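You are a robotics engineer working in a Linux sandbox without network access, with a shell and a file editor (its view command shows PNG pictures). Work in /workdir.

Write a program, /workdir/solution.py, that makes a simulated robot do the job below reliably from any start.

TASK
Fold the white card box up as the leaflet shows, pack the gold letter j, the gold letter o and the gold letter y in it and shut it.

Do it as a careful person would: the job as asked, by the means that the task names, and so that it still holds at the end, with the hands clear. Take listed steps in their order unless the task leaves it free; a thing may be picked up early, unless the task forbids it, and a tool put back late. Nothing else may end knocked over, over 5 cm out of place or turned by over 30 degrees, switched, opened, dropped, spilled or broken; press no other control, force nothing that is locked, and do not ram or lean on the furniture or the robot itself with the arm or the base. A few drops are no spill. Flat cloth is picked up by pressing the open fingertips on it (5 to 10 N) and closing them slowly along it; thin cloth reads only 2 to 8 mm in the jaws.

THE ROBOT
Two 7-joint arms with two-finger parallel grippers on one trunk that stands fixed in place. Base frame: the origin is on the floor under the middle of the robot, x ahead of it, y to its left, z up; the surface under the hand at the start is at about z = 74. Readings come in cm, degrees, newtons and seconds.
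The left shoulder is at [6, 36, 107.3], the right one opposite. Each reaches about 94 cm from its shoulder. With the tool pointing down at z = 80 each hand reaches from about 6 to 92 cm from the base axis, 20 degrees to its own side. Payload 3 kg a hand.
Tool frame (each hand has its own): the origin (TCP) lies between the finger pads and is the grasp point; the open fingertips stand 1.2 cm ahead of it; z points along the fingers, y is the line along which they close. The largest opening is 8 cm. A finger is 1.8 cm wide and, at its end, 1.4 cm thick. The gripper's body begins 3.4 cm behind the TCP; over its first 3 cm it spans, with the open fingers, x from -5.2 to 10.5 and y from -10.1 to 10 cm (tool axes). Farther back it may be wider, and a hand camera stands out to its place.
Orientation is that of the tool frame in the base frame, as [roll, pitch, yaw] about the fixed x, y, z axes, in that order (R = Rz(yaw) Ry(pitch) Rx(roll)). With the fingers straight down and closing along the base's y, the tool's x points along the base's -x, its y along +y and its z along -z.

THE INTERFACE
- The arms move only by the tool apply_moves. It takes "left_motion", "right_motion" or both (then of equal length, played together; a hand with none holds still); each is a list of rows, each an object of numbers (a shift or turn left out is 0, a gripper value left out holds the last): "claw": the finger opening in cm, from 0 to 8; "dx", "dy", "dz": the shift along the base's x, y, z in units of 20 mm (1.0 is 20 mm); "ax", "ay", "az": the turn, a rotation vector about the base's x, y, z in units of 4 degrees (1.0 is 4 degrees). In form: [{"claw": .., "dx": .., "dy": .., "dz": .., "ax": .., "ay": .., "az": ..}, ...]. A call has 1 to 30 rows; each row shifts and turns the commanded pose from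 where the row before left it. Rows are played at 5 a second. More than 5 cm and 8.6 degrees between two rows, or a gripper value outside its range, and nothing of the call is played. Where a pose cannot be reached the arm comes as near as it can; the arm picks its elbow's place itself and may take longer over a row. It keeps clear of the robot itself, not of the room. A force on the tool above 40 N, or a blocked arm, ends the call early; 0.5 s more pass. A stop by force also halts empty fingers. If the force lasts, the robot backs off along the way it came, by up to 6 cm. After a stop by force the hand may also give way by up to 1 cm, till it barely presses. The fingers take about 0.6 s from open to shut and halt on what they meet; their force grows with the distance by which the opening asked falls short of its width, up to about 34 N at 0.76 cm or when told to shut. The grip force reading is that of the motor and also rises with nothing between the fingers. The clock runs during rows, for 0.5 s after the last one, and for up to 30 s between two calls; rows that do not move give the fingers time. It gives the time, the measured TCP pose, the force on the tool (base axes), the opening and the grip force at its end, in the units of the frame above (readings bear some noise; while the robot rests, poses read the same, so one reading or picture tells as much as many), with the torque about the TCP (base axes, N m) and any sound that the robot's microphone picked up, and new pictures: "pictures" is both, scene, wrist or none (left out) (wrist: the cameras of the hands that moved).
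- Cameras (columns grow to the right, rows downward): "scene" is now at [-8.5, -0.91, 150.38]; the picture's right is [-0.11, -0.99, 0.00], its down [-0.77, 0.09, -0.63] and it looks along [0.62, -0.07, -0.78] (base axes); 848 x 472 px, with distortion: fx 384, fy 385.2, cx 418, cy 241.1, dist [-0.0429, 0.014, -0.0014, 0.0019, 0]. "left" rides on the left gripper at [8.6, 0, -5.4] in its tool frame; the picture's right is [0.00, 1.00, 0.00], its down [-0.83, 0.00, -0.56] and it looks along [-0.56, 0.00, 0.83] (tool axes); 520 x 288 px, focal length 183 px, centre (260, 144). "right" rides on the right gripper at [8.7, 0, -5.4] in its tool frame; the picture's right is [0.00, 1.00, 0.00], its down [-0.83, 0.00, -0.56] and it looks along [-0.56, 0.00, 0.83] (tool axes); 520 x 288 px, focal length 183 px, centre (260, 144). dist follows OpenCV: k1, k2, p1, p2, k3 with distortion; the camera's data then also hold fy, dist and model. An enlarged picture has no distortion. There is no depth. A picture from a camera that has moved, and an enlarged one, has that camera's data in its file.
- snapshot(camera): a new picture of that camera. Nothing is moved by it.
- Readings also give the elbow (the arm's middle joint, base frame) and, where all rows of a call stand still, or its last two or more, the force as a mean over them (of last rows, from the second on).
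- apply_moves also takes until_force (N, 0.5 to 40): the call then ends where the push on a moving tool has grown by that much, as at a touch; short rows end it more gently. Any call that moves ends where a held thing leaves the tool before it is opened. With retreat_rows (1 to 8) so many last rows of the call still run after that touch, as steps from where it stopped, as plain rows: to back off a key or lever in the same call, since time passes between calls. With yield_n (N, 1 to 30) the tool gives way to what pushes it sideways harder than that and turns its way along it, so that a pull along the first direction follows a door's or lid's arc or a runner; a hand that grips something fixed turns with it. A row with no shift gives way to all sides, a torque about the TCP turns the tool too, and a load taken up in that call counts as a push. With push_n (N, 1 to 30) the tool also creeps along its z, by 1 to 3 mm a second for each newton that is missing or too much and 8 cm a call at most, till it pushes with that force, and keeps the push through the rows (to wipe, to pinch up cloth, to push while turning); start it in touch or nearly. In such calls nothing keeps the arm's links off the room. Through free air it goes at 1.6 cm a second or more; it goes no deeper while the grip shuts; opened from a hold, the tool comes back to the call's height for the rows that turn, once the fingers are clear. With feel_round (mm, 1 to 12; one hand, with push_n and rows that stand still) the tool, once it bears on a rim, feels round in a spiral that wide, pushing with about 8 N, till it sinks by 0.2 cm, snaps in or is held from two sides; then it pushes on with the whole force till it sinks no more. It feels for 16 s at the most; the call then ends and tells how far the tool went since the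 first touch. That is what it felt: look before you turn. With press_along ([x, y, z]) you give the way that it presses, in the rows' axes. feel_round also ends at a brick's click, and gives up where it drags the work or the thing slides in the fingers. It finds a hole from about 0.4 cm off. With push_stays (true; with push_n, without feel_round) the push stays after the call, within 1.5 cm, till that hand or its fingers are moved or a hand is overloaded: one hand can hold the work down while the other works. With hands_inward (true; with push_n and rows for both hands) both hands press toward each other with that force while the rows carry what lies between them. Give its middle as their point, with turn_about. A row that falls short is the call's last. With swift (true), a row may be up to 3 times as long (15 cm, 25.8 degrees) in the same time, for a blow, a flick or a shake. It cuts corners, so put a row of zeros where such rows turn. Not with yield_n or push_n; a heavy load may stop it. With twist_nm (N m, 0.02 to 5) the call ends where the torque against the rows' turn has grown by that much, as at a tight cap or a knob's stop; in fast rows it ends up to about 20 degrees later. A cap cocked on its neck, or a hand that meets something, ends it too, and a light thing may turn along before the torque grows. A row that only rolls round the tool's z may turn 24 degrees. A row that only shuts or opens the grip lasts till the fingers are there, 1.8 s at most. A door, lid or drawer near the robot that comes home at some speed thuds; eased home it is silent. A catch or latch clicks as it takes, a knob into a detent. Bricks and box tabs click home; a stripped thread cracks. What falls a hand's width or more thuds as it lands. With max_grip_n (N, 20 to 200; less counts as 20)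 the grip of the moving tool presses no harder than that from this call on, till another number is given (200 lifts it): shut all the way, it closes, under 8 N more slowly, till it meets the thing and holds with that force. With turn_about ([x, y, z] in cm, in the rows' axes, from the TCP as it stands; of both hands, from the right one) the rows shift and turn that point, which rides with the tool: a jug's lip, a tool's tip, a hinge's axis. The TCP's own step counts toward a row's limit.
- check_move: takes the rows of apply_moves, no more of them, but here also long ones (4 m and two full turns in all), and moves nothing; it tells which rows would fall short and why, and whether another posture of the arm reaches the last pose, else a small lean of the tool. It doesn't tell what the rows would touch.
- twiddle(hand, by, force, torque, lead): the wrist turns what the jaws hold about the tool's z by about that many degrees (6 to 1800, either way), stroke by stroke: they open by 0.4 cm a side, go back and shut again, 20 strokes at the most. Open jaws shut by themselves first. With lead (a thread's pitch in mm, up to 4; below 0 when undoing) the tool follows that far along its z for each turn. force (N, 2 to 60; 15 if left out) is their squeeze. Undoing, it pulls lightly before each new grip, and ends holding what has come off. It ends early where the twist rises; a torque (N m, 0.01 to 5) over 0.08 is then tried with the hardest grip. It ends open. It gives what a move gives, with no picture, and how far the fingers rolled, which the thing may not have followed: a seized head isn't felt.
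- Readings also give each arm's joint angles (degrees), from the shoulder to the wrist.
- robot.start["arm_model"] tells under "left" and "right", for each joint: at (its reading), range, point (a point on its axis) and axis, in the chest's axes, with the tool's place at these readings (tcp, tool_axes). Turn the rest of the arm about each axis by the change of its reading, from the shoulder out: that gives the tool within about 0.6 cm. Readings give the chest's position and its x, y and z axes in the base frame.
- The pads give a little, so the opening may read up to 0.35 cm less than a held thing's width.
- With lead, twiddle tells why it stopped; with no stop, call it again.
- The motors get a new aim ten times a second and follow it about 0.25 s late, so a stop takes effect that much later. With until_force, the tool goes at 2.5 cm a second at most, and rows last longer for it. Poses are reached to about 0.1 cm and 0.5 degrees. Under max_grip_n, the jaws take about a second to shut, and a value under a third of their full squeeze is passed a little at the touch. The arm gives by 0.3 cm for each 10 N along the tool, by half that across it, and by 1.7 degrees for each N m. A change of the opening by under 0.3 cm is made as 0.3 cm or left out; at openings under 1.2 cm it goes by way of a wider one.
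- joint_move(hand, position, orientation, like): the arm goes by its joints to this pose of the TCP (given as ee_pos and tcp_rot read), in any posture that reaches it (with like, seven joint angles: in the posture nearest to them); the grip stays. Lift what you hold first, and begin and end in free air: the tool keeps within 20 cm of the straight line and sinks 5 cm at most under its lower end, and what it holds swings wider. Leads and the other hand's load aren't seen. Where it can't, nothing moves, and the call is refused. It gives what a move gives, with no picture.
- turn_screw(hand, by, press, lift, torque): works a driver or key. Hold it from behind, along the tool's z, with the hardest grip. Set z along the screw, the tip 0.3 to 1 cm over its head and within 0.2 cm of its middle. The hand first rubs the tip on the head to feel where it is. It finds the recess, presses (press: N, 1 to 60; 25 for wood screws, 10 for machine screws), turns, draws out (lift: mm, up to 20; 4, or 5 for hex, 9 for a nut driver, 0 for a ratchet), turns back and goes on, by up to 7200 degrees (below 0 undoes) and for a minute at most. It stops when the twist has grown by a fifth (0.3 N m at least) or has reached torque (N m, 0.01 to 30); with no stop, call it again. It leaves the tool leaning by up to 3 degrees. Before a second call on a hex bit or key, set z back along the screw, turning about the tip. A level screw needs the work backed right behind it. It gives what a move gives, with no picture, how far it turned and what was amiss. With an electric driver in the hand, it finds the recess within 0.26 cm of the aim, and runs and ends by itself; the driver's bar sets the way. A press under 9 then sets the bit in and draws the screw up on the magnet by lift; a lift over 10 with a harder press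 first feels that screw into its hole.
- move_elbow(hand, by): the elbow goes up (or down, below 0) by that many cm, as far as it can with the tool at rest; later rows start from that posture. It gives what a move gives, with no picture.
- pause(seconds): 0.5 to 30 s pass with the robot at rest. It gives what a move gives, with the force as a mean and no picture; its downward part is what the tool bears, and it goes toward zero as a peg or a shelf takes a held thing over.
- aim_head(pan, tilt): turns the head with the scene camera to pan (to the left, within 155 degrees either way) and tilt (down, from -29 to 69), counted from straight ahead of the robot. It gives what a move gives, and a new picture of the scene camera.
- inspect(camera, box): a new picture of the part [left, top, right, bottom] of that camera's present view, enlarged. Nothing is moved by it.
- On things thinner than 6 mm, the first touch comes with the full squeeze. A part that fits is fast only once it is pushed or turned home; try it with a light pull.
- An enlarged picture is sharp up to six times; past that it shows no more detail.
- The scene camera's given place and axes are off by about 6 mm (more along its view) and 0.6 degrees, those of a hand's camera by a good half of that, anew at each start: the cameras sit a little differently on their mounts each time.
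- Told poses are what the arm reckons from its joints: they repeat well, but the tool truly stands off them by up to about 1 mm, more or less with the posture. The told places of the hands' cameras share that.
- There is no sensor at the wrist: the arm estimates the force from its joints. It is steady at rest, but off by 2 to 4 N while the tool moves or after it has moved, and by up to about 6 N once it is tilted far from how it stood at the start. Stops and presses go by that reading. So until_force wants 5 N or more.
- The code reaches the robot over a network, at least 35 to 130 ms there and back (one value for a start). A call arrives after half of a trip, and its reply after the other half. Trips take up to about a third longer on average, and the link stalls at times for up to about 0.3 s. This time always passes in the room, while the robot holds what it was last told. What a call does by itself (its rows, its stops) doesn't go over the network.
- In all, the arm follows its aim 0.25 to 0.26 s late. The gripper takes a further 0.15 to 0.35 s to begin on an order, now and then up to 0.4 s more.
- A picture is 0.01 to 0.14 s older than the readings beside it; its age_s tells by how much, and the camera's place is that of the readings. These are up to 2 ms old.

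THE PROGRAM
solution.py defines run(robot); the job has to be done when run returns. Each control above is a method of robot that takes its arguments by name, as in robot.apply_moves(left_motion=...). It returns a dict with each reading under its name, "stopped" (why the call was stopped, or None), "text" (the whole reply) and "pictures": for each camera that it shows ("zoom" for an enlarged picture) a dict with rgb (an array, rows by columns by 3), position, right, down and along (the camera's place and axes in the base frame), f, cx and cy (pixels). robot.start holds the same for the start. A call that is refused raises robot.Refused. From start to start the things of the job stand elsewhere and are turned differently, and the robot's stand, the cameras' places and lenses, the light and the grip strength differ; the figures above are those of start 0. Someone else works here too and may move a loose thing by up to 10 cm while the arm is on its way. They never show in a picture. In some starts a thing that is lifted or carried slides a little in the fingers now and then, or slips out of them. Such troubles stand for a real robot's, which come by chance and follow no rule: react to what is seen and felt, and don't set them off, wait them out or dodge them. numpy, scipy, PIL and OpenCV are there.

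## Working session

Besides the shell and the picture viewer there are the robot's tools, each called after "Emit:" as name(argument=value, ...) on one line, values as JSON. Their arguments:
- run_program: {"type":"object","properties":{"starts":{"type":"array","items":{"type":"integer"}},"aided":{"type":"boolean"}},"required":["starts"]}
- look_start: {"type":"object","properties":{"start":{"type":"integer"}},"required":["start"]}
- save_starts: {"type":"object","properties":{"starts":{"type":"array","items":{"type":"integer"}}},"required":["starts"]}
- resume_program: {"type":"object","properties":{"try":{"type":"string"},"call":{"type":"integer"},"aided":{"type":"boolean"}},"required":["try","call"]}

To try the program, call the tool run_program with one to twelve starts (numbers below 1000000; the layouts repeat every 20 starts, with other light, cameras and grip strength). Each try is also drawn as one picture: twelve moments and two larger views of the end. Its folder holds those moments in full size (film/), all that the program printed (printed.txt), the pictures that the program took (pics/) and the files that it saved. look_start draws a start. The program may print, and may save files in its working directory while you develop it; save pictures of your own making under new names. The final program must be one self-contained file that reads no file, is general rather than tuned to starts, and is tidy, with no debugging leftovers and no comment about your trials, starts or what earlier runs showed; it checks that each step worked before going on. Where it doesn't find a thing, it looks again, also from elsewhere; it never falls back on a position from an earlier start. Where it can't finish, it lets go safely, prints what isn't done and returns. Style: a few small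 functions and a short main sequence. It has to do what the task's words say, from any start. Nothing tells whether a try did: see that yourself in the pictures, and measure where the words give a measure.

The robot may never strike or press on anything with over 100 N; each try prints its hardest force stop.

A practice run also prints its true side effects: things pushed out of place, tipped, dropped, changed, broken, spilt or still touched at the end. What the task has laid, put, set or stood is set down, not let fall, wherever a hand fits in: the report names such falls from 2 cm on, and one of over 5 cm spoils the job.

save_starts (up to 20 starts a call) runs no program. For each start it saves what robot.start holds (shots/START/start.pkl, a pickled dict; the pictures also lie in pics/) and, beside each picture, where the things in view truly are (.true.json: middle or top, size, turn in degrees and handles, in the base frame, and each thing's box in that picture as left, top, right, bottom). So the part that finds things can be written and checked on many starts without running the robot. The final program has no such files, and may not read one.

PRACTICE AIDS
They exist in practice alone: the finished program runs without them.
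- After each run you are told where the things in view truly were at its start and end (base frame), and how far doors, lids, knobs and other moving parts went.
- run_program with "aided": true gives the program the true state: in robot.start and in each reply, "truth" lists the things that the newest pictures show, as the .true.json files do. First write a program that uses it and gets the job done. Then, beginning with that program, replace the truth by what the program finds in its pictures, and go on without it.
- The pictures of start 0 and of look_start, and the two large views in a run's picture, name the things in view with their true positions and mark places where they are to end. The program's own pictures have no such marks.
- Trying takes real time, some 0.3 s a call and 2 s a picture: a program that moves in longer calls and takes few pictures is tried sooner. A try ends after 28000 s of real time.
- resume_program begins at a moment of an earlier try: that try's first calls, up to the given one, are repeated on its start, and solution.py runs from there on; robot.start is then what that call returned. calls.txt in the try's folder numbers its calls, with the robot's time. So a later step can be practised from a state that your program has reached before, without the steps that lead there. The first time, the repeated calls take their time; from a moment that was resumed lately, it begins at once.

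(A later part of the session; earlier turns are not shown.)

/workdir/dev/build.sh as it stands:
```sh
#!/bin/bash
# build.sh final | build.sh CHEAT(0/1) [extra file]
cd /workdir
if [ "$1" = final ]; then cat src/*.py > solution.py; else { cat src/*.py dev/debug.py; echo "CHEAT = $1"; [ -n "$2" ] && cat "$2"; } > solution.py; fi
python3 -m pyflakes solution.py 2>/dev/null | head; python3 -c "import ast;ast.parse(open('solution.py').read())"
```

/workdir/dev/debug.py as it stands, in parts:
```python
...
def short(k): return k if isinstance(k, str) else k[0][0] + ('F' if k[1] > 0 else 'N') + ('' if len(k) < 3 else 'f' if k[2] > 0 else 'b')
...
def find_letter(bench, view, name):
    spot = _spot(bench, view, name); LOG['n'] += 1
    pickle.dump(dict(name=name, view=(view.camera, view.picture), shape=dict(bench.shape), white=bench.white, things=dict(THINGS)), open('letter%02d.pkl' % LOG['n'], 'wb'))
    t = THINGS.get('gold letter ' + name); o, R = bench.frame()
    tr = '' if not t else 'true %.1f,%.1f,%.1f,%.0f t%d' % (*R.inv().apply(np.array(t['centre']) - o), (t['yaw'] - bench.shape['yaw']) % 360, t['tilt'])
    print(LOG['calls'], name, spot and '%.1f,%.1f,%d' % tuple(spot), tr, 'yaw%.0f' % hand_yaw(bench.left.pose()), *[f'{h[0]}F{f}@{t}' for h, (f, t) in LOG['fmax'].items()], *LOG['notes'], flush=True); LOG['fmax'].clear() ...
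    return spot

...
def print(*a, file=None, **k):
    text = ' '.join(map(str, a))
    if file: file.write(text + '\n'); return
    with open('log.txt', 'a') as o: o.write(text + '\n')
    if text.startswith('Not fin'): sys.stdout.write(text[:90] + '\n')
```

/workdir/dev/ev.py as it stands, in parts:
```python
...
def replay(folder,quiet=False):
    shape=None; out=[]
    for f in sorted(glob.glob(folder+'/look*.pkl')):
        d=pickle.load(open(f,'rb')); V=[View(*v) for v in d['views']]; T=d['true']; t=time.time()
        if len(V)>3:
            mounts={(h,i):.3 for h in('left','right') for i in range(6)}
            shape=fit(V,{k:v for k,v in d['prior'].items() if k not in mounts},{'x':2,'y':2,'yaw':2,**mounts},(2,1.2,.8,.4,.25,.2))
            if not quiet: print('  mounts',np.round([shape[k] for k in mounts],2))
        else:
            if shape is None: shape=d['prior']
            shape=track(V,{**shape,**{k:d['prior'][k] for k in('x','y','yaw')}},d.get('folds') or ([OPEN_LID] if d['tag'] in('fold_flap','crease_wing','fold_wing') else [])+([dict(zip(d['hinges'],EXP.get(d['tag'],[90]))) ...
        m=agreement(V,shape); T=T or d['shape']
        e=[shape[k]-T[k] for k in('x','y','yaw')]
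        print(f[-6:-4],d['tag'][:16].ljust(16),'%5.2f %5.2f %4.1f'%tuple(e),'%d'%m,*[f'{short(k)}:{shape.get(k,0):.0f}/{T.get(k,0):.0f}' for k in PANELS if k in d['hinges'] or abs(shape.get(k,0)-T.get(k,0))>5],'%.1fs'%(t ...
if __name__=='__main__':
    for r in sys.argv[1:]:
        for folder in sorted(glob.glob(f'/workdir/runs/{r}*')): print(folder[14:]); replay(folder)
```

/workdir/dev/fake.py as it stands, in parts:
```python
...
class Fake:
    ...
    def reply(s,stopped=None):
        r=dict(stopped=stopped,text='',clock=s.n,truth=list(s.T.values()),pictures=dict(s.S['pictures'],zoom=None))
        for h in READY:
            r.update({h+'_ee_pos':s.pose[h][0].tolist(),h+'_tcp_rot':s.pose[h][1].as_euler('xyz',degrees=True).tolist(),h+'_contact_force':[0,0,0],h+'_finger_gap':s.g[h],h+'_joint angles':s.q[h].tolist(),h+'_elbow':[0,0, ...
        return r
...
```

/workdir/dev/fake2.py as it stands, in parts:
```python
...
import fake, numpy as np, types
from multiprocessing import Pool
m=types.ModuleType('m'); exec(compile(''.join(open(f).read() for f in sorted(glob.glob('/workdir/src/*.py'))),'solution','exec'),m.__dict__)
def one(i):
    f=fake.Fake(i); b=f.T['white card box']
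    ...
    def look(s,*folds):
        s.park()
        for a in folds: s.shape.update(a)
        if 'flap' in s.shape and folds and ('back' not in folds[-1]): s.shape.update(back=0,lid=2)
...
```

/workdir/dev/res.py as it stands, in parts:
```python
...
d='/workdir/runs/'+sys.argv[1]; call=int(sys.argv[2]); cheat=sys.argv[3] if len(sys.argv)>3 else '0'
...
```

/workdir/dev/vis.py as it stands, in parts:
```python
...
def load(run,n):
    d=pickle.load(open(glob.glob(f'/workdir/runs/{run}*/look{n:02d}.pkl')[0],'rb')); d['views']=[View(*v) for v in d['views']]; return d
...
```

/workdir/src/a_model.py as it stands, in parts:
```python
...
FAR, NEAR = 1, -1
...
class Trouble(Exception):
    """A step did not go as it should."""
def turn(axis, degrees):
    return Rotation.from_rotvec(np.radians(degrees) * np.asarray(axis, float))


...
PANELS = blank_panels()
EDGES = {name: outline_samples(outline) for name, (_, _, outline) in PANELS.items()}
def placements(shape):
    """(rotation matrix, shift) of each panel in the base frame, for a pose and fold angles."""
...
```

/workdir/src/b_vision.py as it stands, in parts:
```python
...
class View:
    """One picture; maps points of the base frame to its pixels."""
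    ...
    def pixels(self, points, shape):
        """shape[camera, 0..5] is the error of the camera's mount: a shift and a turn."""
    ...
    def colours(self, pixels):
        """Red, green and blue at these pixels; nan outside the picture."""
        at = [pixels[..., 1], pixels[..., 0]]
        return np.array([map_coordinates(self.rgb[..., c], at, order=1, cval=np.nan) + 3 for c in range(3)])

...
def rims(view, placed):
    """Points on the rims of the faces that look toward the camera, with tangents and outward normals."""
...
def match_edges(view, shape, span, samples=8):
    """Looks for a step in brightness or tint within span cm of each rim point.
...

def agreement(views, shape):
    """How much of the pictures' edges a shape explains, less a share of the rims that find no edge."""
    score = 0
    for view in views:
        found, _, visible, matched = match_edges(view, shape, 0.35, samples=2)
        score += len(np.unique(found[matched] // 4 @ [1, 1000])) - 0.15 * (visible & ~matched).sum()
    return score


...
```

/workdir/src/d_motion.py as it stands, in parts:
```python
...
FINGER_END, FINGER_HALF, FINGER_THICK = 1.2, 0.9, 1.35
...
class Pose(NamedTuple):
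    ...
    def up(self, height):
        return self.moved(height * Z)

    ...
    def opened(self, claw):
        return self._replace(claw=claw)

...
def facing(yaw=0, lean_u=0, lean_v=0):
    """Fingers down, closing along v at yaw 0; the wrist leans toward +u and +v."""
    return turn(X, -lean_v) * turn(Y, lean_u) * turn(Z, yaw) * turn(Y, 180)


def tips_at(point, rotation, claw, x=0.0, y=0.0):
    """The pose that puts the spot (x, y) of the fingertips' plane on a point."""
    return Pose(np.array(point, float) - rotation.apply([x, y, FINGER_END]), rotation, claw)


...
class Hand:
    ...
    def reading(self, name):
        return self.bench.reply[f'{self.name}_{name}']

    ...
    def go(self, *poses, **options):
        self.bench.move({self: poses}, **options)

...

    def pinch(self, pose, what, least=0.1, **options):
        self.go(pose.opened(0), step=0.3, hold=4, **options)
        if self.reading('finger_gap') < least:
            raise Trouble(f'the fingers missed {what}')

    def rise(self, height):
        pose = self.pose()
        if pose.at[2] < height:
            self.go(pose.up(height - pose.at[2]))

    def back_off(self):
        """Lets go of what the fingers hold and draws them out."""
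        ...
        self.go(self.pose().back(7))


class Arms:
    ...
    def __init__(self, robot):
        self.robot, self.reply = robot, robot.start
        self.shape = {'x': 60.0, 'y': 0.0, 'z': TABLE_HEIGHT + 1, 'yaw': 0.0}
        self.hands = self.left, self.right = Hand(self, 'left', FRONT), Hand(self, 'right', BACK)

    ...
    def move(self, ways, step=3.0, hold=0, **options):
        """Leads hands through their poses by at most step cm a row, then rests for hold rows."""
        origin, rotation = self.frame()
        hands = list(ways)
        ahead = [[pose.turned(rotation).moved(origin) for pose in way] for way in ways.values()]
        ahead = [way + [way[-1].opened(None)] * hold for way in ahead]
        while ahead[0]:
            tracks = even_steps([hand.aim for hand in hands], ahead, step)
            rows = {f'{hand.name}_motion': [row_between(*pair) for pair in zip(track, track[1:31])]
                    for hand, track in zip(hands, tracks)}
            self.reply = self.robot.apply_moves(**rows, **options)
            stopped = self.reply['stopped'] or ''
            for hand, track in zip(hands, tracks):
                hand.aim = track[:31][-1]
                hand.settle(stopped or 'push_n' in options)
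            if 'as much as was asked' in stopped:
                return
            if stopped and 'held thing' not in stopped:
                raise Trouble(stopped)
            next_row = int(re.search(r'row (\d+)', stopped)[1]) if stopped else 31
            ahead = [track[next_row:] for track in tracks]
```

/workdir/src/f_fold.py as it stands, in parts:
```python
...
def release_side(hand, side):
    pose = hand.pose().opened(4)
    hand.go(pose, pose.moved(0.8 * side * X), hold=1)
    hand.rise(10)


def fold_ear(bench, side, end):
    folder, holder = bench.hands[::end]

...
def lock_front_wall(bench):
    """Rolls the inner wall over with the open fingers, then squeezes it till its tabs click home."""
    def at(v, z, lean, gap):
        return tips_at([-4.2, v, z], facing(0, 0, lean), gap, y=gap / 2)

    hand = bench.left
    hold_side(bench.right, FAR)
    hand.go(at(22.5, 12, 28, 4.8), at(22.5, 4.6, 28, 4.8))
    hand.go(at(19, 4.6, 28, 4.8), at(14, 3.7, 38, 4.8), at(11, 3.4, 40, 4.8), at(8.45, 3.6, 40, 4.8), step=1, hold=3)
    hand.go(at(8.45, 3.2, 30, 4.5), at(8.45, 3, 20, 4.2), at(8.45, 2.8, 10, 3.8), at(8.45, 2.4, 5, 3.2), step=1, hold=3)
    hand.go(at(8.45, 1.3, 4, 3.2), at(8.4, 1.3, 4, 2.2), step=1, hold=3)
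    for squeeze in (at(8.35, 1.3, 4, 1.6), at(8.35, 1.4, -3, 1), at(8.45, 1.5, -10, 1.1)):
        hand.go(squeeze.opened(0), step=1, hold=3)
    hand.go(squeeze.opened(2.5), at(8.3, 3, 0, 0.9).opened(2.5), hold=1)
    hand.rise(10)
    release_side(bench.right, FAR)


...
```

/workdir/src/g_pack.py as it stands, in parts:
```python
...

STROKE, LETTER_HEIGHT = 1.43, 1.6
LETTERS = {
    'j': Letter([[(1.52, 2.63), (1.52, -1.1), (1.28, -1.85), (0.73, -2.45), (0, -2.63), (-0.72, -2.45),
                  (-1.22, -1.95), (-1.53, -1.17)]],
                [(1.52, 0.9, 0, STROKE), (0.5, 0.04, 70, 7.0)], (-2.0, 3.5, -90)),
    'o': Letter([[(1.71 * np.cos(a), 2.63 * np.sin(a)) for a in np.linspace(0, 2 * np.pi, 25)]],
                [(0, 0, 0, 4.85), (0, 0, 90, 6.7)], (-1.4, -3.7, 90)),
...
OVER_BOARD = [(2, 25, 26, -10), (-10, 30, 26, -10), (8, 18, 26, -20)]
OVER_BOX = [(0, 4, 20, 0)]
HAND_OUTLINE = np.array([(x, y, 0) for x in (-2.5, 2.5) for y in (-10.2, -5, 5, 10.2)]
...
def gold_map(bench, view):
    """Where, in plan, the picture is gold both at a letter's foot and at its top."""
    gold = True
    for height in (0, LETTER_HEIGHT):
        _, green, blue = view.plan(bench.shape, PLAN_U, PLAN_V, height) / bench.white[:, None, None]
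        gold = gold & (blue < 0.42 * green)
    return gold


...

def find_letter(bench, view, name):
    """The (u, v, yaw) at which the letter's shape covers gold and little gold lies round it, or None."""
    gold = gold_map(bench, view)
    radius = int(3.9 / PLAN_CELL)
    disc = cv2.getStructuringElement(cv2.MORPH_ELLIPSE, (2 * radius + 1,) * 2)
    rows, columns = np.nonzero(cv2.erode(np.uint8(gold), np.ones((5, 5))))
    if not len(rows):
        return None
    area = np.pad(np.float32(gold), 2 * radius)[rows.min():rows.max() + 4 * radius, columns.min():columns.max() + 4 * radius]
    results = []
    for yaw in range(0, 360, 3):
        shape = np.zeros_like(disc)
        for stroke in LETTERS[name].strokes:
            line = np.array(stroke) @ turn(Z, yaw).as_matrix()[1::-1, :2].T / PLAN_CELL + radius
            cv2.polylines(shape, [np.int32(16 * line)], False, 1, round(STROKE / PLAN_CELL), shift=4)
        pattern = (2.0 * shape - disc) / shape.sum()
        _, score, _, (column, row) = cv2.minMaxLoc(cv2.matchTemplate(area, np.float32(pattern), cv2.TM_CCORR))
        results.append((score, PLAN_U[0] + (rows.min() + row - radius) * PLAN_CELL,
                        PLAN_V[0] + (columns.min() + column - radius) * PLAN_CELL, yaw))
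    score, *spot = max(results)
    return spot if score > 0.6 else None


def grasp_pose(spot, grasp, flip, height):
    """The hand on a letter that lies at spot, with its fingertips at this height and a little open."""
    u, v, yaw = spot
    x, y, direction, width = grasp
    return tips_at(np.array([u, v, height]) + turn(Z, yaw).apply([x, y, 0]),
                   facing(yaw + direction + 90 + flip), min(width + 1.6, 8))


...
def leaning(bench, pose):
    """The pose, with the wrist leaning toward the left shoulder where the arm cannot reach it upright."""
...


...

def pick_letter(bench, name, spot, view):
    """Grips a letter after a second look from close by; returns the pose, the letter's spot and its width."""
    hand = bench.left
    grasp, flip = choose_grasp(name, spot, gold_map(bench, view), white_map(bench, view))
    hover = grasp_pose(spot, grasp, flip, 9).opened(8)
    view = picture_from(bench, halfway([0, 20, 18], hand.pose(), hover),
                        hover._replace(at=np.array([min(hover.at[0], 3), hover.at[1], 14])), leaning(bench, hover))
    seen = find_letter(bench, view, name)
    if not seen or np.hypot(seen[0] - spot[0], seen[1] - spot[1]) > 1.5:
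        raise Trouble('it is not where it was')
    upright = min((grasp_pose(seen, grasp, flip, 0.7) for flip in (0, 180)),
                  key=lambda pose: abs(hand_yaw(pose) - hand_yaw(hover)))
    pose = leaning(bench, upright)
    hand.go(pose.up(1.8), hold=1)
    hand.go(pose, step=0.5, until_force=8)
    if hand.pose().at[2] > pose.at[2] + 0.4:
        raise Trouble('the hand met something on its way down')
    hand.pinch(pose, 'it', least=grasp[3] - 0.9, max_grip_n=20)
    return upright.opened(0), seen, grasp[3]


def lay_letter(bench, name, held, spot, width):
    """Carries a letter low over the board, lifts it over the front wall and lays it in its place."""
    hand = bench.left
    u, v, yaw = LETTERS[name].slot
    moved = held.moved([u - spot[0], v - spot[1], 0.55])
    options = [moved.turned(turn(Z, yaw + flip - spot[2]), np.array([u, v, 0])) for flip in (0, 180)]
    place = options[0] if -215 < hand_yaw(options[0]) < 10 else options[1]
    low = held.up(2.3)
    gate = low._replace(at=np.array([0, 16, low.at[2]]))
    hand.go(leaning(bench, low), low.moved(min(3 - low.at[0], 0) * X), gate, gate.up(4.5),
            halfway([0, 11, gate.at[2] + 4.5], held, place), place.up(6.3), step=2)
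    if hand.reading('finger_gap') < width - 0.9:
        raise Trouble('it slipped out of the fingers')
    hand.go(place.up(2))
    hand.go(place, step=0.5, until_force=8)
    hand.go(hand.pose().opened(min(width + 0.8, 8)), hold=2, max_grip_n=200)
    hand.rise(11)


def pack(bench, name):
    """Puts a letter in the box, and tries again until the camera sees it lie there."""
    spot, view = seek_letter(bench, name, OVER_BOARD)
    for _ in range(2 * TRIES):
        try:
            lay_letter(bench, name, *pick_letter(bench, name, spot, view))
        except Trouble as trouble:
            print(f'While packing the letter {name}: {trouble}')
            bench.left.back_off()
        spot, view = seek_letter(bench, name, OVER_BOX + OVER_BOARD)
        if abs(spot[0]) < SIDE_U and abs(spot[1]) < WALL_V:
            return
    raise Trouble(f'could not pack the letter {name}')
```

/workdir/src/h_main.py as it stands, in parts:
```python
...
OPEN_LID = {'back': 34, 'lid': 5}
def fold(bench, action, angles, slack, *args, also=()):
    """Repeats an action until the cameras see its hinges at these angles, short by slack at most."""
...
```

```bash
cd /workdir
python3 - <<'EOF'
import re
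p='/workdir/src/b_vision.py'; s=open(p).read()
s=s.replace('''def agreement(views, shape):
    """How much of the pictures' edges a shape explains, less a share of the rims that find no edge."""
    score = 0
    for view in views:
        found, _, visible, matched = match_edges(view, shape, 0.35, samples=2)
        score += len(np.unique(found[matched] // 4 @ [1, 1000])) - 0.15 * (visible & ~matched).sum()
    return score
''','''def on_wood(view, shape):
    """Which points just within the rims show the board or the table instead of card."""
    points, _, normals = rims(view, placements(shape))
    red, _, blue = view.colours(view.pixels(points - 0.7 * normals, shape))
    tint = np.nan_to_num(np.log(blue / red))
    return tint < np.median(tint) - 0.15


def agreement(views, shape):
    """How much of the pictures' edges a shape explains, less shares for rims that find no edge or no card."""
    score = 0
    for view in views:
        found, _, visible, matched = match_edges(view, shape, 0.35, samples=2)
        score += (len(np.unique(found[matched] // 4 @ [1, 1000])) - 0.15 * (visible & ~matched).sum()
                  - 0.5 * on_wood(view, shape).sum())
    return score
''')
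open(p,'w').write(s)
p='/workdir/src/f_fold.py'; s=open(p).read()
old=s[s.index("    for squeeze in (at(8.35, 1.3, 4, 1.6)"):s.index("    hand.rise(10)\n    release_side(bench.right, FAR)\n\n\n# ---")]
new='''    hand.go(at(8.35, 1.3, 4, 1.6).opened(0), step=1, hold=3)
    for height in (1.4, 0.7, 0.65, 0.6, 0.55):
        hand.go(at(8.35, 1.3, 4, 1).opened(1.3), at(8.35, height, 4, 1).opened(1.3), step=0.2, hold=3)
        hand.go(at(8.35, height, 4, 1).opened(0), hold=6)
        hand.go(at(8.35, height, -3, 1).opened(0), at(8.45, height + 0.1, -10, 1.1).opened(0), step=0.2, hold=2)
        if bench.clicks > clicks:
            break
    hand.go(at(8.4, 1.5, -5, 1).opened(2.5), at(8.3, 3, 0, 0.9).opened(2.5), hold=1)
'''
s=s.replace(old,new)
s=s.replace('''    """Rolls the inner wall over with the open fingers, then squeezes it till its tabs click home."""
    def at(v, z, lean, gap):
        return tips_at([-4.2, v, z], facing(0, 0, lean), gap, y=gap / 2)

    hand = bench.left
''','''    """Rolls the inner wall over with the open fingers, squeezes it, and works it down till its tabs click home.

    Each stroke presses the palm on the wall's top and rolls the shut hand inward, which draws the inner wall down.
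    """
    def at(v, z, lean, gap):
        return tips_at([-4.2, v, z], facing(0, 0, lean), gap, y=gap / 2)

    hand, clicks = bench.left, bench.clicks
''')
open(p,'w').write(s)
p='/workdir/src/d_motion.py'; s=open(p).read()
s=s.replace("        self.robot, self.reply = robot, robot.start\n","        self.robot, self.reply, self.clicks = robot, robot.start, 0\n")
s=s.replace("            stopped = self.reply['stopped'] or ''\n","            self.clicks += self.reply['text'].count('click')\n            stopped = self.reply['stopped'] or ''\n")
open(p,'w').write(s)
p='/workdir/dev/ev.py'; s=open(p).read()
s=s.replace("        print(f[-6:-4],d['tag'][:16]","        bad=[k for k in PANELS if k in T and abs(shape.get(k,0)-T[k])>(7 if k in d['hinges'] else 12) and k not in('rim','inner')]\n        ms.append(int(m))\n        if bad or max(abs(e[0]),abs(e[1]),abs(e[2])/4)>.25 or not quiet: print(f[-6:-4],d['tag'][:16]")
s=s.replace("shape=None; out=[]","shape=None; ms=[]").replace("if __name__=='__main__':","    print('  agreed',*ms)\ndef job(folder):\n    import io,contextlib\n    o=io.StringIO()\n    with contextlib.redirect_stdout(o): print(folder[14:]); replay(folder,True)\n    return o.getvalue()\nif __name__=='__main__':")
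s=s[:s.index("    for r in sys.argv[1:]:")]+"    from multiprocessing import Pool\n    print(''.join(Pool(6).map(job,[f for r in sys.argv[1:] for f in sorted(glob.glob(f'/workdir/runs/{r}*'))])))\n"
s=s.replace("*[f'{short(k)}:{shape.get(k,0):.0f}/{T.get(k,0):.0f}' for k in PANELS if k in d['hinges'] or abs(shape.get(k,0)-T.get(k,0))>5],'%.1fs'%(time.time()-t))","*[f'{short(k)}:{shape.get(k,0):.0f}/{T.get(k,0):.0f}' for k in bad])")
open(p,'w').write(s)
EOF
nproc; cd dev; time OMP_NUM_THREADS=1 python3 ev.py 060 063 064
```

```text
2
060_start0
17 fold_flap         0.13  0.04  0.1 318 back:9/37 flap:74/64
21 shut_lid          0.07 -0.04  0.5 125 flap:66/86
  agreed 822 244 221 237 242 251 254 262 288 333 343 313 227 272 278 317 318 316 293 348 125
063_start10
16 lock_front_wall  -0.44  2.28 -0.0 85 front:95/45
  agreed 875 217 224 251 224 207 219 248 258 311 335 282 85 296 291 307 316
063_start12
  agreed 834 207 200 210
063_start20
  agreed 903 240 249 236 258 226 183 244 280 308 320 325 333 323
064_start10
14 raise_front_wall -0.03 -0.10 -0.0 272 front:90/43
21 fold_flap        -0.05  0.06 -0.3 306 back:9/33
25 raise_folded_lid -0.10  0.09 -0.3 387 back:28/0
  agreed 889 212 227 232 219 200 233 258 283 322 329 272 290 275 257 276 292 325 306 320 334 347 387
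064_start12
  agreed 842 209 200 218 156 151 147 153
064_start15
  agreed 838 210 208 213 223 203 184 219 250 265 291 335 311 255 290 311 315
064_start20
  agreed 875 225 226 245 242 225 252 269 302 323 341 305 246 317 303 328
064_start3
07 stand_side       -0.02 -0.00  0.5 217 sN:3/84
  agreed 864 222 225 228 217 214 172 214 236 272 302 328 261 211 319 311 304
064_start9
16 raise_lid        -0.10 -0.09  0.6 316 back:38/0
17 fold_wing        -0.09  0.06 -0.2 316 back:38/0
18 look             -0.10  0.01 -0.4 344 back:38/0
19 fold_wing        -0.08 -0.01  0.6 378 back:35/0
21 fold_flap        -0.08 -0.05 -0.1 354 back:9/35 flap:49/63
24 raise_folded_lid -0.04  0.02  0.1 353 back:29/0
  agreed 836 203 217 205 181 179 209 230 274 319 313 280 287 316 316 344 378 348 354 335 303 353

real	1m8.707s
user	2m5.833s
sys	0m0.435s
```

```bash
cd /workdir/dev; cat > /tmp/t.py <<'EOF'
import sys; sys.path.insert(0,'/workdir/dev')
from vis import *
for run,n in (('064_start3',7),('064_start12',7),('064_start20',7)):
    d=load(run,n); V=d['views']; sh={**d['prior'],**{k:d['true'][k] for k in ('x','y','yaw')}}
    print(run,d['tag'],d['true'][('side',-1)])
    for a in (3,20,40,60,75,84,90):
        s={**sh,('side',-1):a}; o=[]
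        for v in V:
            found,_,vis,m=match_edges(v,s,.35,samples=2); o.append((len(np.unique(found[m]//4@[1,1000])),int((vis&~m).sum()),int(on_wood(v,s).sum())))
        print(' ',a,o,round(agreement(V,s)))
EOF
python3 /tmp/t.py; python3 vis.py 064_start3 t 7
```

```text
064_start3 stand_side 84.5
  3 [(161, 541, 6), (209, 483, 13)] 207
  20 [(166, 535, 5), (210, 480, 13)] 215
  40 [(163, 534, 4), (212, 478, 14)] 214
  60 [(159, 542, 4), (207, 476, 12)] 205
  75 [(150, 535, 5), (201, 472, 16)] 189
  84 [(156, 534, 5), (206, 463, 14)] 203
  90 [(139, 554, 5), (181, 495, 15)] 153
064_start12 stand_side 85.4
  3 [(158, 536, 63), (187, 526, 70)] 119
  20 [(153, 545, 62), (172, 543, 61)] 100
  40 [(155, 535, 61), (173, 540, 67)] 103
  60 [(142, 558, 62), (183, 526, 64)] 99
  75 [(146, 546, 56), (176, 527, 54)] 106
  84 [(153, 528, 40), (187, 500, 24)] 154
  90 [(146, 530, 24), (163, 536, 21)] 127
064_start20 stand_side 84.1
  3 [(156, 522, 5), (192, 508, 15)] 184
  20 [(154, 522, 5), (184, 516, 13)] 173
  40 [(153, 523, 4), (184, 513, 12)] 174
  60 [(158, 514, 6), (187, 502, 13)] 183
  75 [(170, 479, 8), (201, 473, 24)] 212
  84 [(170, 473, 11), (202, 471, 12)] 219
  90 [(147, 508, 14), (182, 500, 14)] 164
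```

View /tmp/m.png

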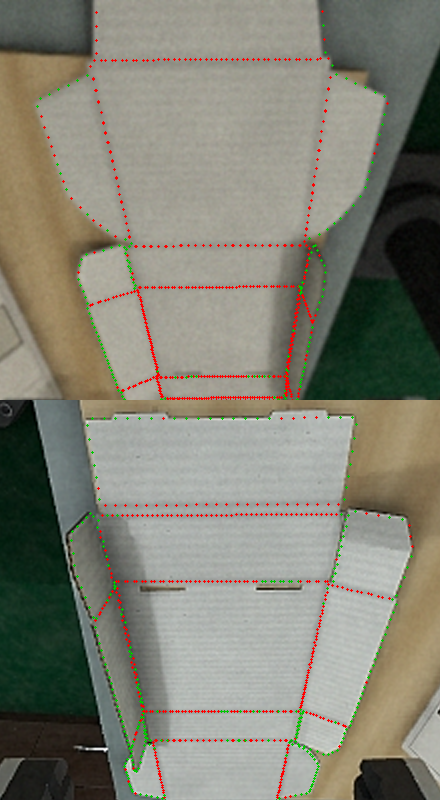

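```bash
cd /workdir; ls shots | tr '\n' ' '; cat > /tmp/t.py <<'EOF'
import cv2,glob,numpy as np,pickle
ims=[]
for s in range(20):
    try: d=pickle.load(open(f'/workdir/shots/{s}/start.pkl','rb'))
    except OSError: continue
    im=cv2.resize(d['pictures']['scene']['rgb'][60:420,170:710,::-1],(240,160),interpolation=cv2.INTER_AREA).copy()
    cv2.putText(im,str(s),(2,14),0,.5,(0,0,255),2); ims.append(im)
cv2.imwrite('/tmp/m.png',np.vstack([np.hstack(ims[i:i+5]) for i in range(0,20,5)]))
EOF
python3 /tmp/t.py
```

```text
0 1 10 11 12 13 14 15 16 17 18 19 2 3 4 5 6 7 8 9 
```

View /tmp/m.png

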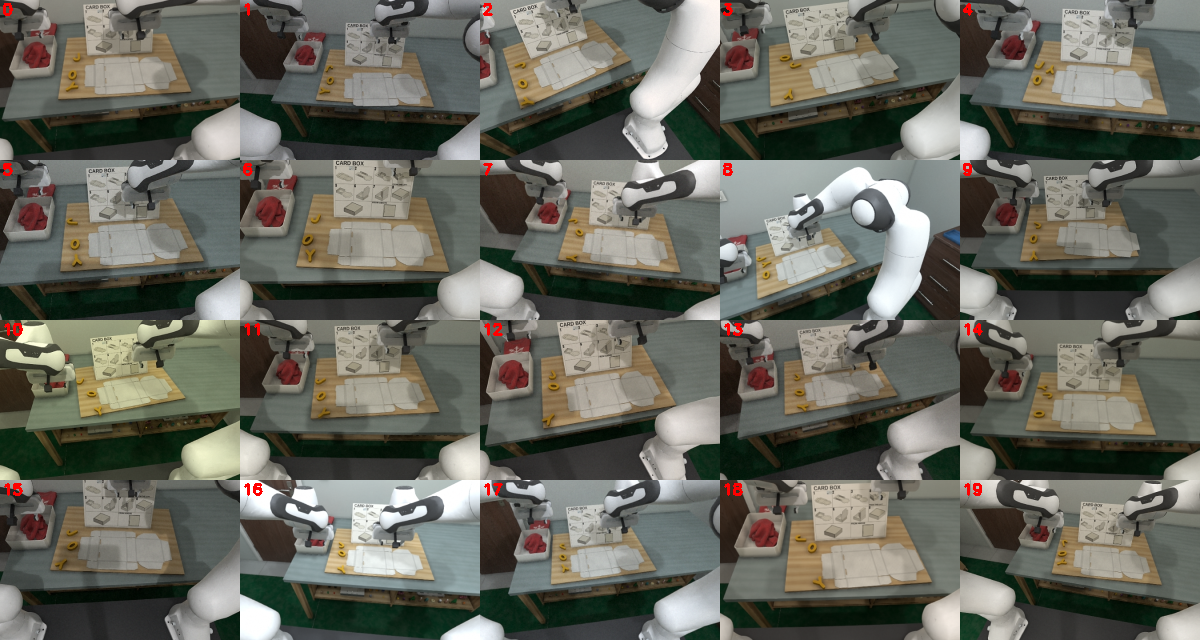

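```bash
cd /workdir/dev; cat > /tmp/t.py <<'EOF'
import sys; sys.path.insert(0,'/workdir/dev')
from vis import *
def tints(v,shape):
    points, _, normals = rims(v, placements(shape))
    r,g,b = v.colours(v.pixels(points - 0.7 * normals, shape))
    return np.log(b/r),np.log(g/r)
for run,n in (('064_start3',7),('064_start12',7),('064_start9',7),('064_start10',7),('064_start15',7)):
    d=load(run,n); V=d['views']; sh={**d['prior'],**{k:d['true'][k] for k in ('x','y','yaw')}}
    names=np.concatenate([[str(k)]*len(e[0]) for k,e in EDGES.items()]); sel=np.array([('side\', -1' in k or 'ear\', -1' in k) for k in names])
    for v in V:
        o=[]
        for a in (85,20,2):
            t,t2=tints(v,{**sh,('side',-1):a}); m=np.nanmedian(t); m2=np.nanmedian(t2)
            if a==85: o.append('all '+str(np.round(np.nanpercentile(t-m,[3,97]),2))+str(np.round(np.nanpercentile(t2-m2,[3,97]),2)))
            o.append(f'{a}:'+str(np.round(np.nanpercentile((t-m)[sel],[20,50,80]),2)))
        print(run[9:],v.camera[0],*o)
EOF
python3 /tmp/t.py
```

```text
3 r all [-0.09  0.02][-0.04  0.02] 85:[-0.07 -0.05 -0.04] 20:[-0.06  0.07  0.51] 2:[-0.06  0.06  0.43]
3 l all [-0.08  0.02][-0.02  0.01] 85:[-0.07 -0.06 -0.04] 20:[-0.07 -0.03  0.5 ] 2:[-0.06 -0.03  0.51]
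12 r all [-0.16  0.03][-0.07  0.01] 85:[-0.16 -0.07 -0.04] 20:[-0.33 -0.18 -0.04] 2:[-0.37 -0.27 -0.04]
12 l all [-0.13  0.03][-0.05  0.01] 85:[-0.08 -0.05 -0.04] 20:[-0.31 -0.11 -0.05] 2:[-0.36 -0.27 -0.04]
9 r all [-0.08  0.02][-0.04  0.01] 85:[-0.06 -0.05 -0.04] 20:[-0.39 -0.06 -0.03] 2:[-0.4  -0.06 -0.04]
9 l all [-0.07  0.02][-0.03  0.02] 85:[-0.06 -0.05 -0.03] 20:[-0.36 -0.06  0.06] 2:[-0.4  -0.07 -0.03]
10 r all [-0.07  0.02][-0.03  0.01] 85:[-0.06 -0.05 -0.04] 20:[-0.06  0.07  0.11] 2:[-0.06  0.04  0.11]
10 l all [-0.08  0.01][-0.03  0.01] 85:[-0.06 -0.05 -0.05] 20:[-0.06 -0.04  0.11] 2:[-0.07 -0.05  0.11]
15 r all [-0.1   0.02][-0.04  0.02] 85:[-0.07 -0.02 -0.01] 20:[-0.03 -0.01  0.01] 2:[-0.02 -0.01 -0.  ]
15 l all [-0.11  0.02][-0.05  0.01] 85:[-0.05 -0.01  0.  ] 20:[-0.02 -0.01  0.  ] 2:[-0.02 -0.01  0.  ]
```

```bash
cd /workdir; python3 - <<'EOF'
p='/workdir/src/b_vision.py'; s=open(p).read()
s=s.replace('''def on_wood(view, shape):
    """Which points just within the rims show the board or the table instead of card."""''','''def off_card(view, shape):
    """Which points just within the rims are warmer or colder in tint than the card."""''')
s=s.replace('''    tint = np.nan_to_num(np.log(blue / red))
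    return tint < np.median(tint) - 0.15
''','''    tint = np.log(blue / red)
    return np.abs(tint - np.nanmedian(tint) + 0.05) > 0.1
''').replace("on_wood(","off_card(")
open(p,'w').write(s)
EOF
cat > /tmp/t.py <<'EOF'
import sys; sys.path.insert(0,'/workdir/dev')
from vis import *
# margin of the true angle over the best angle that is >= 15 away, per step
for folder in sorted(glob.glob('/workdir/runs/064*')):
    o=[]
    for f in sorted(glob.glob(folder+'/look*.pkl')):
        d=pickle.load(open(f,'rb'))
        if not d['folds'] or len(d['folds'][-1])>1: continue
        k,=d['folds'][-1]; V=[View(*v) for v in d['views']]; T=d['true']
        sh={**d['shape'],**{j:T[j] for j in T if j!='z' and j not in('back','lid')}}
        A=np.arange(0,106,4); S=np.array([agreement(V,{**sh,k:a}) for a in A]); near=abs(A-T[k])<10
        o.append(f'{short(k)}{T[k]:.0f}:{S[near].max()-S[abs(A-T[k])>=15].max():.0f}')
    print(folder[-7:],*o)
EOF
python3 /tmp/t.py
```

```text
start10 sF24:25 sN27:21 sN84:79 sF85:81 eNf87:20 eNb87:23 eFf85:23 eFb85:14 wF54:45 wN54:15 flap63:-5 wF88:40 wN84:31 wN88:21
start12 sF26:47 sN26:27 sN85:52 sN87:58 sN88:64 sN88:67
start15 sF21:23 sF28:18 sN27:18 sN83:70 sF86:72 eNf87:12 eNb88:15 eFf86:11 eFb86:22
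start20 sF26:19 sN28:22 sN84:91 sF85:85 eNf88:22 eNb88:24 eFf86:15 eFb86:24
_start3 sF27:28 sN26:56 sN84:63 sN86:74 sF84:64 eNf87:18 eNb86:14 eFf84:19 eFb85:16
_start9 sF26:21 sN26:62 sN83:73 sF85:70 eNf87:10 eNb89:22 eFf88:16 eFb86:25 wF55:38 wN54:29 flap63:5 wF90:44 wN87:23
```

```bash
cd /workdir; python3 - <<'EOF'
p='/workdir/src/g_pack.py'; s=open(p).read()
s=s.replace("blue < 0.42 * green","blue < 0.57 * green").replace("OVER_BOX = [(0, 4, 20, 0)]","OVER_BOX = [(0, 0, 20, 0)]")
s=s.replace('''def pick_letter(bench, name, spot, view):
    """Grips a letter after a second look from close by; returns the pose, the letter's spot and its width."""''','''def holds_letter(hand):
    return hand.reading('grasp_force') > 4


def pick_letter(bench, name, spot, view):
    """Grips a letter lightly after a second look from close by; returns the hand's pose and the letter's spot."""''')
s=s.replace('''    hand.pinch(pose, 'it', least=grasp[3] - 0.9, max_grip_n=20)
    return upright.opened(0), seen, grasp[3]
''','''    hand.go(pose.opened(SQUEEZED * grasp[3] - 0.18), hold=4)
    if not holds_letter(hand):
        raise Trouble('the fingers missed it')
    return upright.opened(None), seen
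''')
s=s.replace('''def lay_letter(bench, name, held, spot, width):
    """Carries a letter low over the board, lifts it over the front wall and lays it in its place."""''','''def carry_letter(bench, name, held, spot):
    """Carries a letter low over the board, lifts it over the front wall and brings it to its place."""''')
s=s.replace("place.up(6.3), step=2)\n    if hand.reading('finger_gap') < width - 0.9:","place.up(6.3), step=2, hold=1)\n    if not holds_letter(hand):")
s=s.replace('''    hand.go(place.up(2))
    hand.go(place, step=0.5, until_force=8)
    hand.go(hand.pose().opened(min(width + 0.8, 8)), hold=2, max_grip_n=200)
    hand.rise(11)
''','''    hand.go(place.up(2))


def set_down(hand):
    """Lowers a letter that the fingers hold until it lies, then opens them a little and rises."""
    pose = hand.pose()
    if holds_letter(hand):
        hand.go(pose.up(LAYING_HEIGHT + FINGER_END - pose.at[2]), step=0.5, until_force=8)
    hand.go(hand.pose().opened(min(hand.reading('finger_gap') / SQUEEZED + 0.8, 8)), hold=3)
    hand.rise(11)
''')
s=s.replace('''            lay_letter(bench, name, *pick_letter(bench, name, spot, view))
        except Trouble as trouble:
            print(f'While packing the letter {name}: {trouble}')
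            bench.left.back_off()
''','''            carry_letter(bench, name, *pick_letter(bench, name, spot, view))
        except Trouble as trouble:
            print(f'While packing the letter {name}: {trouble}')
        set_down(bench.left)
''')
s=s.replace("STROKE, LETTER_HEIGHT = 1.43, 1.6\n","STROKE, LETTER_HEIGHT = 1.43, 1.6\nSQUEEZED = 0.84  # the share of its width that a foam letter keeps in a light grip\nPICKING_HEIGHT, LAYING_HEIGHT = 0.7, 1.25  # of the fingertips; lower in the box, the hand would meet the walls\n")
s=s.replace("grasp_pose(seen, grasp, flip, 0.7)","grasp_pose(seen, grasp, flip, PICKING_HEIGHT)").replace("v - spot[1], 0.55])","v - spot[1], LAYING_HEIGHT - PICKING_HEIGHT])")
s=s.replace("hand.go(leaning(bench, low),","hand.go(leaning(bench, low),")
open(p,'w').write(s)
p='/workdir/src/d_motion.py'; s=open(p).read()
s=s.replace("    def pinch(self, pose, what, least=0.1, **options):\n        self.go(pose.opened(0), step=0.3, hold=4, **options)","    def pinch(self, pose, what, least=0.1):\n        self.go(pose.opened(0), step=0.3, hold=4)").replace(", hold=2, max_grip_n=200)",", hold=2)")
open(p,'w').write(s)
EOF
cat > dev/el.py <<'EOF'
# el.py RUN..: letter finder on saved views
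from vis import *
import inspect
src=open('/workdir/src/g_pack.py').read(); f=src[src.index('def find_letter'):src.index('def grasp_pose')]
exec(f.replace('find_letter','scored').replace('return spot if score > 0.6 else None','return score, spot').replace('return None','return 0, (0,0,0)'))
class B: pass
for folder in [f for r in sys.argv[1:] for f in sorted(glob.glob(f'/workdir/runs/{r}*'))]:
  for fn in sorted(glob.glob(folder+'/letter*.pkl')):
    d=pickle.load(open(fn,'rb')); b=B(); b.shape=d['shape']; b.white=d['white']; v=View(*d['view']); o=[]
    R=turn(Z,-b.shape['yaw']); O=np.array([b.shape[k] for k in 'xyz'])
    for n in 'joy':
        sc,sp=scored(b,v,n); t=d['things'].get('gold letter '+n)
        if not t: o.append(f'{n} {sc:.2f} {sp[0]:.1f},{sp[1]:.1f},{sp[2]}'); continue
        p=R.apply(np.array(t['centre'])-O); e=np.hypot(sp[0]-p[0],sp[1]-p[1]); ey=(sp[2]-t['yaw']+b.shape['yaw']+90)%180-90
        o.append(f'{n} {sc:.2f} '+(f'e{e:.2f}/{ey:.0f}' if e<2 else 'FALSE'))
    print(folder[-7:],fn[-6:-4],*o)
EOF
cd dev; python3 el.py 064
```

```text
start10 26 j 0.89 e0.02/-0 o 0.86 e0.11/2 y 0.80 e0.10/-1
start10 27 j 0.84 e0.11/3 o 0.54 FALSE y 0.57 FALSE
start10 28 j 0.74 e0.05/-0 o 0.49 FALSE y 0.51 FALSE
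start10 29 j 0.49 FALSE o 0.86 e0.11/2 y 0.80 e0.16/-1
start10 30 j 0.47 FALSE o 0.75 e0.11/2 y 0.79 e0.16/-1
start10 31 j 0.50 FALSE o 0.88 e0.06/2 y 0.79 e0.10/2
_start9 25 j 0.91 e0.12/0 o 0.89 e0.18/-3 y 0.81 e0.07/3
_start9 26 j 0.85 e0.17/-3 o 0.70 e0.14/12 y 0.58 FALSE
_start9 27 j 0.00 FALSE o 0.00 FALSE y 0.00 FALSE
_start9 28 j 0.91 e0.14/-2 o 0.89 e0.18/-6 y 0.80 e0.07/3
_start9 29 j 0.86 e0.12/-2 o 0.82 e0.08/9 y 0.56 FALSE
_start9 30 j 0.74 e0.12/2 o 0.49 FALSE y 0.51 FALSE
_start9 31 j 0.47 FALSE o 0.88 e0.18/-3 y 0.80 e0.07/3
_start9 32 j 0.44 FALSE o 0.85 e0.14/-6 y 0.55 FALSE
_start9 33 j 0.73 e0.12/2 o 0.49 FALSE y 0.51 FALSE
_start9 34 j 0.46 FALSE o 0.89 e0.14/-1 y 0.80 e0.07/3
_start9 35 j 0.45 FALSE o 0.85 e0.20/-1 y 0.55 FALSE
_start9 36 j 0.73 e0.12/2 o 0.49 FALSE y 0.51 FALSE
_start9 37 j 0.47 FALSE o 0.88 e0.23/-4 y 0.80 e0.07/3
_start9 38 j 0.45 FALSE o 0.85 e0.13/-4 y 0.55 FALSE
_start9 39 j 0.74 e0.12/2 o 0.50 FALSE y 0.52 FALSE
_start9 40 j 0.47 FALSE o 0.87 e0.04/-1 y 0.81 e0.07/3
_start9 41 j 0.53 FALSE o 0.85 e0.13/-1 y 0.83 e0.33/0
_start9 42 j 0.73 e0.25/2 o 0.50 FALSE y 0.51 FALSE
_start9 43 j 0.47 FALSE o 0.88 e0.03/0 y 0.80 e0.07/3
_start9 44 j 0.54 FALSE o 0.85 e0.13/0 y 0.83 e0.33/0
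_start9 45 j 0.74 e0.12/2 o 0.49 FALSE y 0.51 FALSE
_start9 46 j 0.47 FALSE o 0.87 e0.13/1 y 0.80 e0.07/3
_start9 47 j 0.44 FALSE o 0.85 e0.17/-2 y 0.55 FALSE
_start9 48 j 0.73 e0.12/2 o 0.49 FALSE y 0.51 FALSE
_start9 49 j 0.47 FALSE o 0.86 e0.10/7 y 0.81 e0.07/3
_start9 50 j 0.52 FALSE o 0.84 e0.27/-2 y 0.81 e0.33/0
_start9 51 j 0.74 e0.12/2 o 0.49 FALSE y 0.51 FALSE
_start9 52 j 0.47 FALSE o 0.86 e0.03/-1 y 0.81 e0.07/3
_start9 53 j 0.56 FALSE o 0.85 e0.13/-1 y 0.83 e0.33/0
_start9 54 j 0.73 e0.12/2 o 0.49 FALSE y 0.51 FALSE
_start9 55 j 0.47 FALSE o 0.87 e0.05/0 y 0.80 e0.07/3
```

```bash
cd /workdir; sed -i 's/score > 0.6 else/score > 0.64 else/' src/g_pack.py; sed -i 's/score > 0.6 else/score > 0.64 else/' dev/el.py; cat dev/t3.py; cat dev/fake2.py | head -70
```

```text
# letters in the start pictures + dry run of packing
import sys,glob,pickle,time
sys.path.insert(0,'/workdir/dev')
import fake
exec(''.join(open(f).read() for f in sorted(glob.glob('/workdir/src/*.py'))))
Bench.views=lambda s:[]
for i in map(int,sys.argv[1:]):
    f=fake.Fake(i); T=f.T; bx=T['white card box']; b=Bench(f); b.shape=dict(x=bx['centre'][0],y=bx['centre'][1],z=75.2,yaw=bx['yaw']%360-180)
    v=View('left',f.S['pictures']['left']); b.white=np.nanmedian(v.plan(b.shape,np.arange(-6,7),np.arange(4,18),0),axis=(1,2))
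    if b.shape['x']>51: b.slid(-min(b.shape['x']-50,5)*X)
    b.slid(toward_shoulder(b,0*X,75)); o,R=b.frame(); g=gold_map(b,v); w=white_map(b,v); out=[]
    b.get_ready(); b.park()
    for n in 'joy':
        t=T['gold letter '+n]; p=R.inv().apply(np.array(t['centre'])-o); t0=time.time(); s=find_letter(g,n)
        if s is None: out.append('none'); s=[p[0],p[1],t['yaw']-b.shape['yaw']]
        w[:]=False; w[(abs(PLAN_U)<9)[:,None]&(PLAN_V<8.5)]=True; L=R.inv().apply(f.leaf[0]-o); w[(PLAN_U>L[0]-9.4)[:,None]&(PLAN_V<L[1]+21)]=True; white_map=lambda *a:w; gr,fl=choose_grasp(n,s,g,w)
        out.append('%s %.1f,%.1f,%.0f w%.1f y%.0f'%(n,s[0]-p[0],s[1]-p[1],(s[2]-t['yaw']+b.shape['yaw'])%360,gr[3],hand_yaw(grasp_pose(s,gr,fl,0))))
        def spot_letter(bench,name,*way): bench.left.go(*way); return s,v
        Hand.pinch=lambda s,p,w,**k:s.go(p.opened(gr[3]),step=.3)
        am=f.apply_moves; f.apply_moves=lambda until_force=None,**k:am(**k); rd=Hand.reading; Hand.reading=lambda s,k:gr[3] if k=='finger_gap' else rd(s,k)
        lay_letter(b,n,*pick_letter(b,n,*seek_letter(b,n,OVER_BOARD))); seek_letter(b,n,OVER_BOX); f.apply_moves=am; Hand.reading=rd
    m=lambda k:'%s %.1f%s'%(k,*min((v,t) for kk,v,t in f.log if kk==k))
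    print(i,*out,*map(m,('arms','leaf','reach','joint')),sep=' | ',flush=True)
    if i==0: cv2.imwrite('/tmp/m.png',np.uint8(np.dstack([w*120,w*120+g*200,w*120+g*255]).clip(0,255))[::-1,::-1])
print(time.time()-t0)
# kinematic dry run of the final program: fake2.py [starts]
import sys,glob,io,contextlib,traceback
sys.path.insert(0,'/workdir/dev')
import fake, numpy as np, types
from multiprocessing import Pool
m=types.ModuleType('m'); exec(compile(''.join(open(f).read() for f in sorted(glob.glob('/workdir/src/*.py'))),'solution','exec'),m.__dict__)
def one(i):
    f=fake.Fake(i); b=f.T['white card box']
    def survey(s):
        for h in (s.right,s.left): h.get_ready()
        s.shape=dict(x=b['centre'][0],y=b['centre'][1],z=75.2,yaw=b['yaw']%360-180); s.park(0,-4); s.park(170,4); s.park()
    def look(s,*folds):
        s.park()
        for a in folds: s.shape.update(a)
        if 'flap' in s.shape and folds and ('back' not in folds[-1]): s.shape.update(back=0,lid=2)
    m.Bench.survey=survey; m.Bench.look=look; m.Bench.views=lambda s:[]; m.pack=lambda *a:None; m.picture_from=lambda b,*w:b.left.go(*w); m.gold_map=lambda *a:np.zeros((9,9),bool); m.clearance=lambda g:lambda p:-abs(p[:,0].mean()-(1.5,-1.5,4.8,-4.8)[i%4])
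    m.Hand.pinch=lambda s,p,w,**k:s.go(p.opened(0),step=.3)
    def td(s,p,above=.5,below=1.6): s.go(p); return 0
    m.Hand.touch_down=td
    go=m.Hand.go
    m.run(f)
    out=[]
    for k,th in(('arms',1.5),('leaf',1.0),('reach',1),('joint',4)):
        L={}
        for kk,v,t in f.log:
            if kk==k: L[t]=min(v,L.get(t,99))
        L=sorted((v,t) for t,v in L.items()); out.append(k+' '+' '.join(f'{v:.1f}@{t}' for j,(v,t) in enumerate(L[:5]) if j==0 or v<th))
    return f"{i} ({b['centre'][0]:.0f},{b['centre'][1]:.0f}) "+' | '.join(out)
if __name__=='__main__':
    with Pool(2) as p:
        for r in p.imap(one,list(map(int,sys.argv[1:] or (0,10,3,16,13,12,15,4)))): print(r,flush=True)
```

```bash
cd /workdir; N=$(grep raise_folded runs/064_start9/log.txt | head -1 | cut -d' ' -f1); echo $N; python3 dev/res.py 064_start9 $N <<'EOF'
for name in LETTERS:
    pack(bench, name)
bench.look(OPEN_LID)
fold(bench, shut_lid, {'back': 88, 'lid': 94}, 7)
print([k for k in bench.reply])
EOF
timeout 200 python3 dev/fake2.py 0
```

```text
283
283 t674 raise_folded_lid a405 back=0 lid=6 mv 0.0,-0.0,-0 err -0.07 -0.03 0.2 r
0 (56,-12) arms 0.1@lock_front_wallhh 1.4@parkhh | leaf 1.1@pull_closerr | reach 11.5@fold_earl | joint 3.6@raise_folded_lidl2 3.7@shut_lidl2
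```

Emit:
resume_program(try="064_start9", call=283, aided=true)

```text
start 9: the program ran to its end; ended at 838 s after 65 calls; force stops 0; side effects: none; picture: runs/070_start9/film.png
truly, at the start (base frame, cm): white card box middle [51.1, -10.6, 75.3], turned 175.0 degrees; gold letter j middle [61.5, 24.3, 76.0], turned -28.0 degrees; white card box inside top [51.1, -10.8, 75.5], turned 175.0 degrees; gold letter o middle [49.4, 24.5, 76.0], turned -91.0 degrees; gold letter y middle [36.7, 22.4, 76.0], turned 98.0 degrees; white card box back wall middle [50.2, -21.4, 75.3], turned to -0.0 degrees (shut 90.0, open 0.0); white card box left side middle [62.4, -11.5, 75.3], turned to -0.0 degrees (shut 90.0, open 0.0); white card box left back ear middle [61.5, -22.3, 75.3], turned to 0.0 degrees (shut 90.0, open 0.0); white card box right side middle [39.9, -9.6, 75.3], turned to -0.0 degrees (shut 90.0, open 0.0); white card box right back ear middle [39.0, -20.3, 75.3], turned to 0.0 degrees (shut 90.0, open 0.0); packing board middle [61.5, -4.1, 74.6], turned -87.0 degrees; white card box front wall middle [52.1, 0.2, 75.3], turned to -0.0 degrees (shut 90.0, open 0.0); white card box lid middle [49.3, -31.6, 75.3], turned to 0.0 degrees (shut 90.0, open 0.0); box leaflet middle [77.1, -3.2, 88.5], turned -87.0 degrees; white card box left front ear middle [63.3, -0.8, 75.3], turned to -0.0 degrees (shut 90.0, open 0.0); white card box wall top middle [52.3, 3.2, 75.3], turned to -0.0 degrees (shut 90.0, open 0.0)
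truly, at the end (base frame, cm): white card box middle [50.0, -11.5, 75.3], turned 179.0 degrees; gold letter j middle [55.2, 21.2, 76.0], turned -44.0 degrees; white card box inside top [50.0, -11.7, 75.5], turned 179.0 degrees; gold letter o middle [49.4, 24.4, 76.0], turned -91.0 degrees; gold letter y middle [36.7, 22.4, 76.0], turned 98.0 degrees; white card box lid flap middle [49.6, -36.3, 89.2], turned to 61.1 degrees (shut 90.0, open 0.0); white card box lid middle [49.7, -30.4, 82.5], turned to 5.7 degrees (shut 90.0, open 0.0); white card box left lid wing middle [57.9, -29.6, 84.4], turned to 89.5 degrees (shut 90.0, open 0.0); white card box right lid wing middle [41.4, -29.4, 84.4], turned to 86.8 degrees (shut 90.0, open 0.0); white card box wall top middle [50.1, -3.7, 80.7], turned to 80.5 degrees (shut 90.0, open 0.0); white card box back wall middle [49.8, -22.0, 76.7], turned to 30.4 degrees (shut 90.0, open 0.0); white card box left back ear middle [55.6, -19.6, 78.1], turned to 86.3 degrees (shut 90.0, open 0.0); white card box right back ear middle [44.1, -19.3, 78.1], turned to 88.9 degrees (shut 90.0, open 0.0); white card box front wall middle [50.1, -3.3, 78.0], turned to 89.5 degrees (shut 90.0, open 0.0); white card box inner wall middle [50.1, -4.1, 78.1], turned to 98.6 degrees (shut 90.0, open 0.0); packing board middle [61.5, -4.1, 74.6], turned -87.0 degrees
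truly, parts that move: white card box back wall turns from 90 (shut) to 0 (open) degrees: -0 at the start, -0.2 to 34.9 on the way, 30.4 at the end; white card box left side turns from 90 (shut) to 0 (open) degrees: -0 at the start, -0 to 145.1 on the way, 88.9 at the end; white card box left back ear turns from 90 (shut) to 0 (open) degrees: 0 at the start, -20 to 148.2 on the way, 86.3 at the end; white card box right side turns from 90 (shut) to 0 (open) degrees: -0 at the start, -0.1 to 142.1 on the way, 88.8 at the end; white card box right back ear turns from 90 (shut) to 0 (open) degrees: 0 at the start, -12.6 to 152.6 on the way, 88.9 at the end; white card box front wall turns from 90 (shut) to 0 (open) degrees: -0 at the start, -0.2 to 90.6 on the way, 89.5 at the end; white card box lid turns from 90 (shut) to 0 (open) degrees: 0 at the start, -1 to 16.5 on the way, 5.7 at the end; white card box left front ear turns from 90 (shut) to 0 (open) degrees: -0 at the start, -19.7 to 150.8 on the way, 89.6 at the end
Not finished: could not pack the letter j
```

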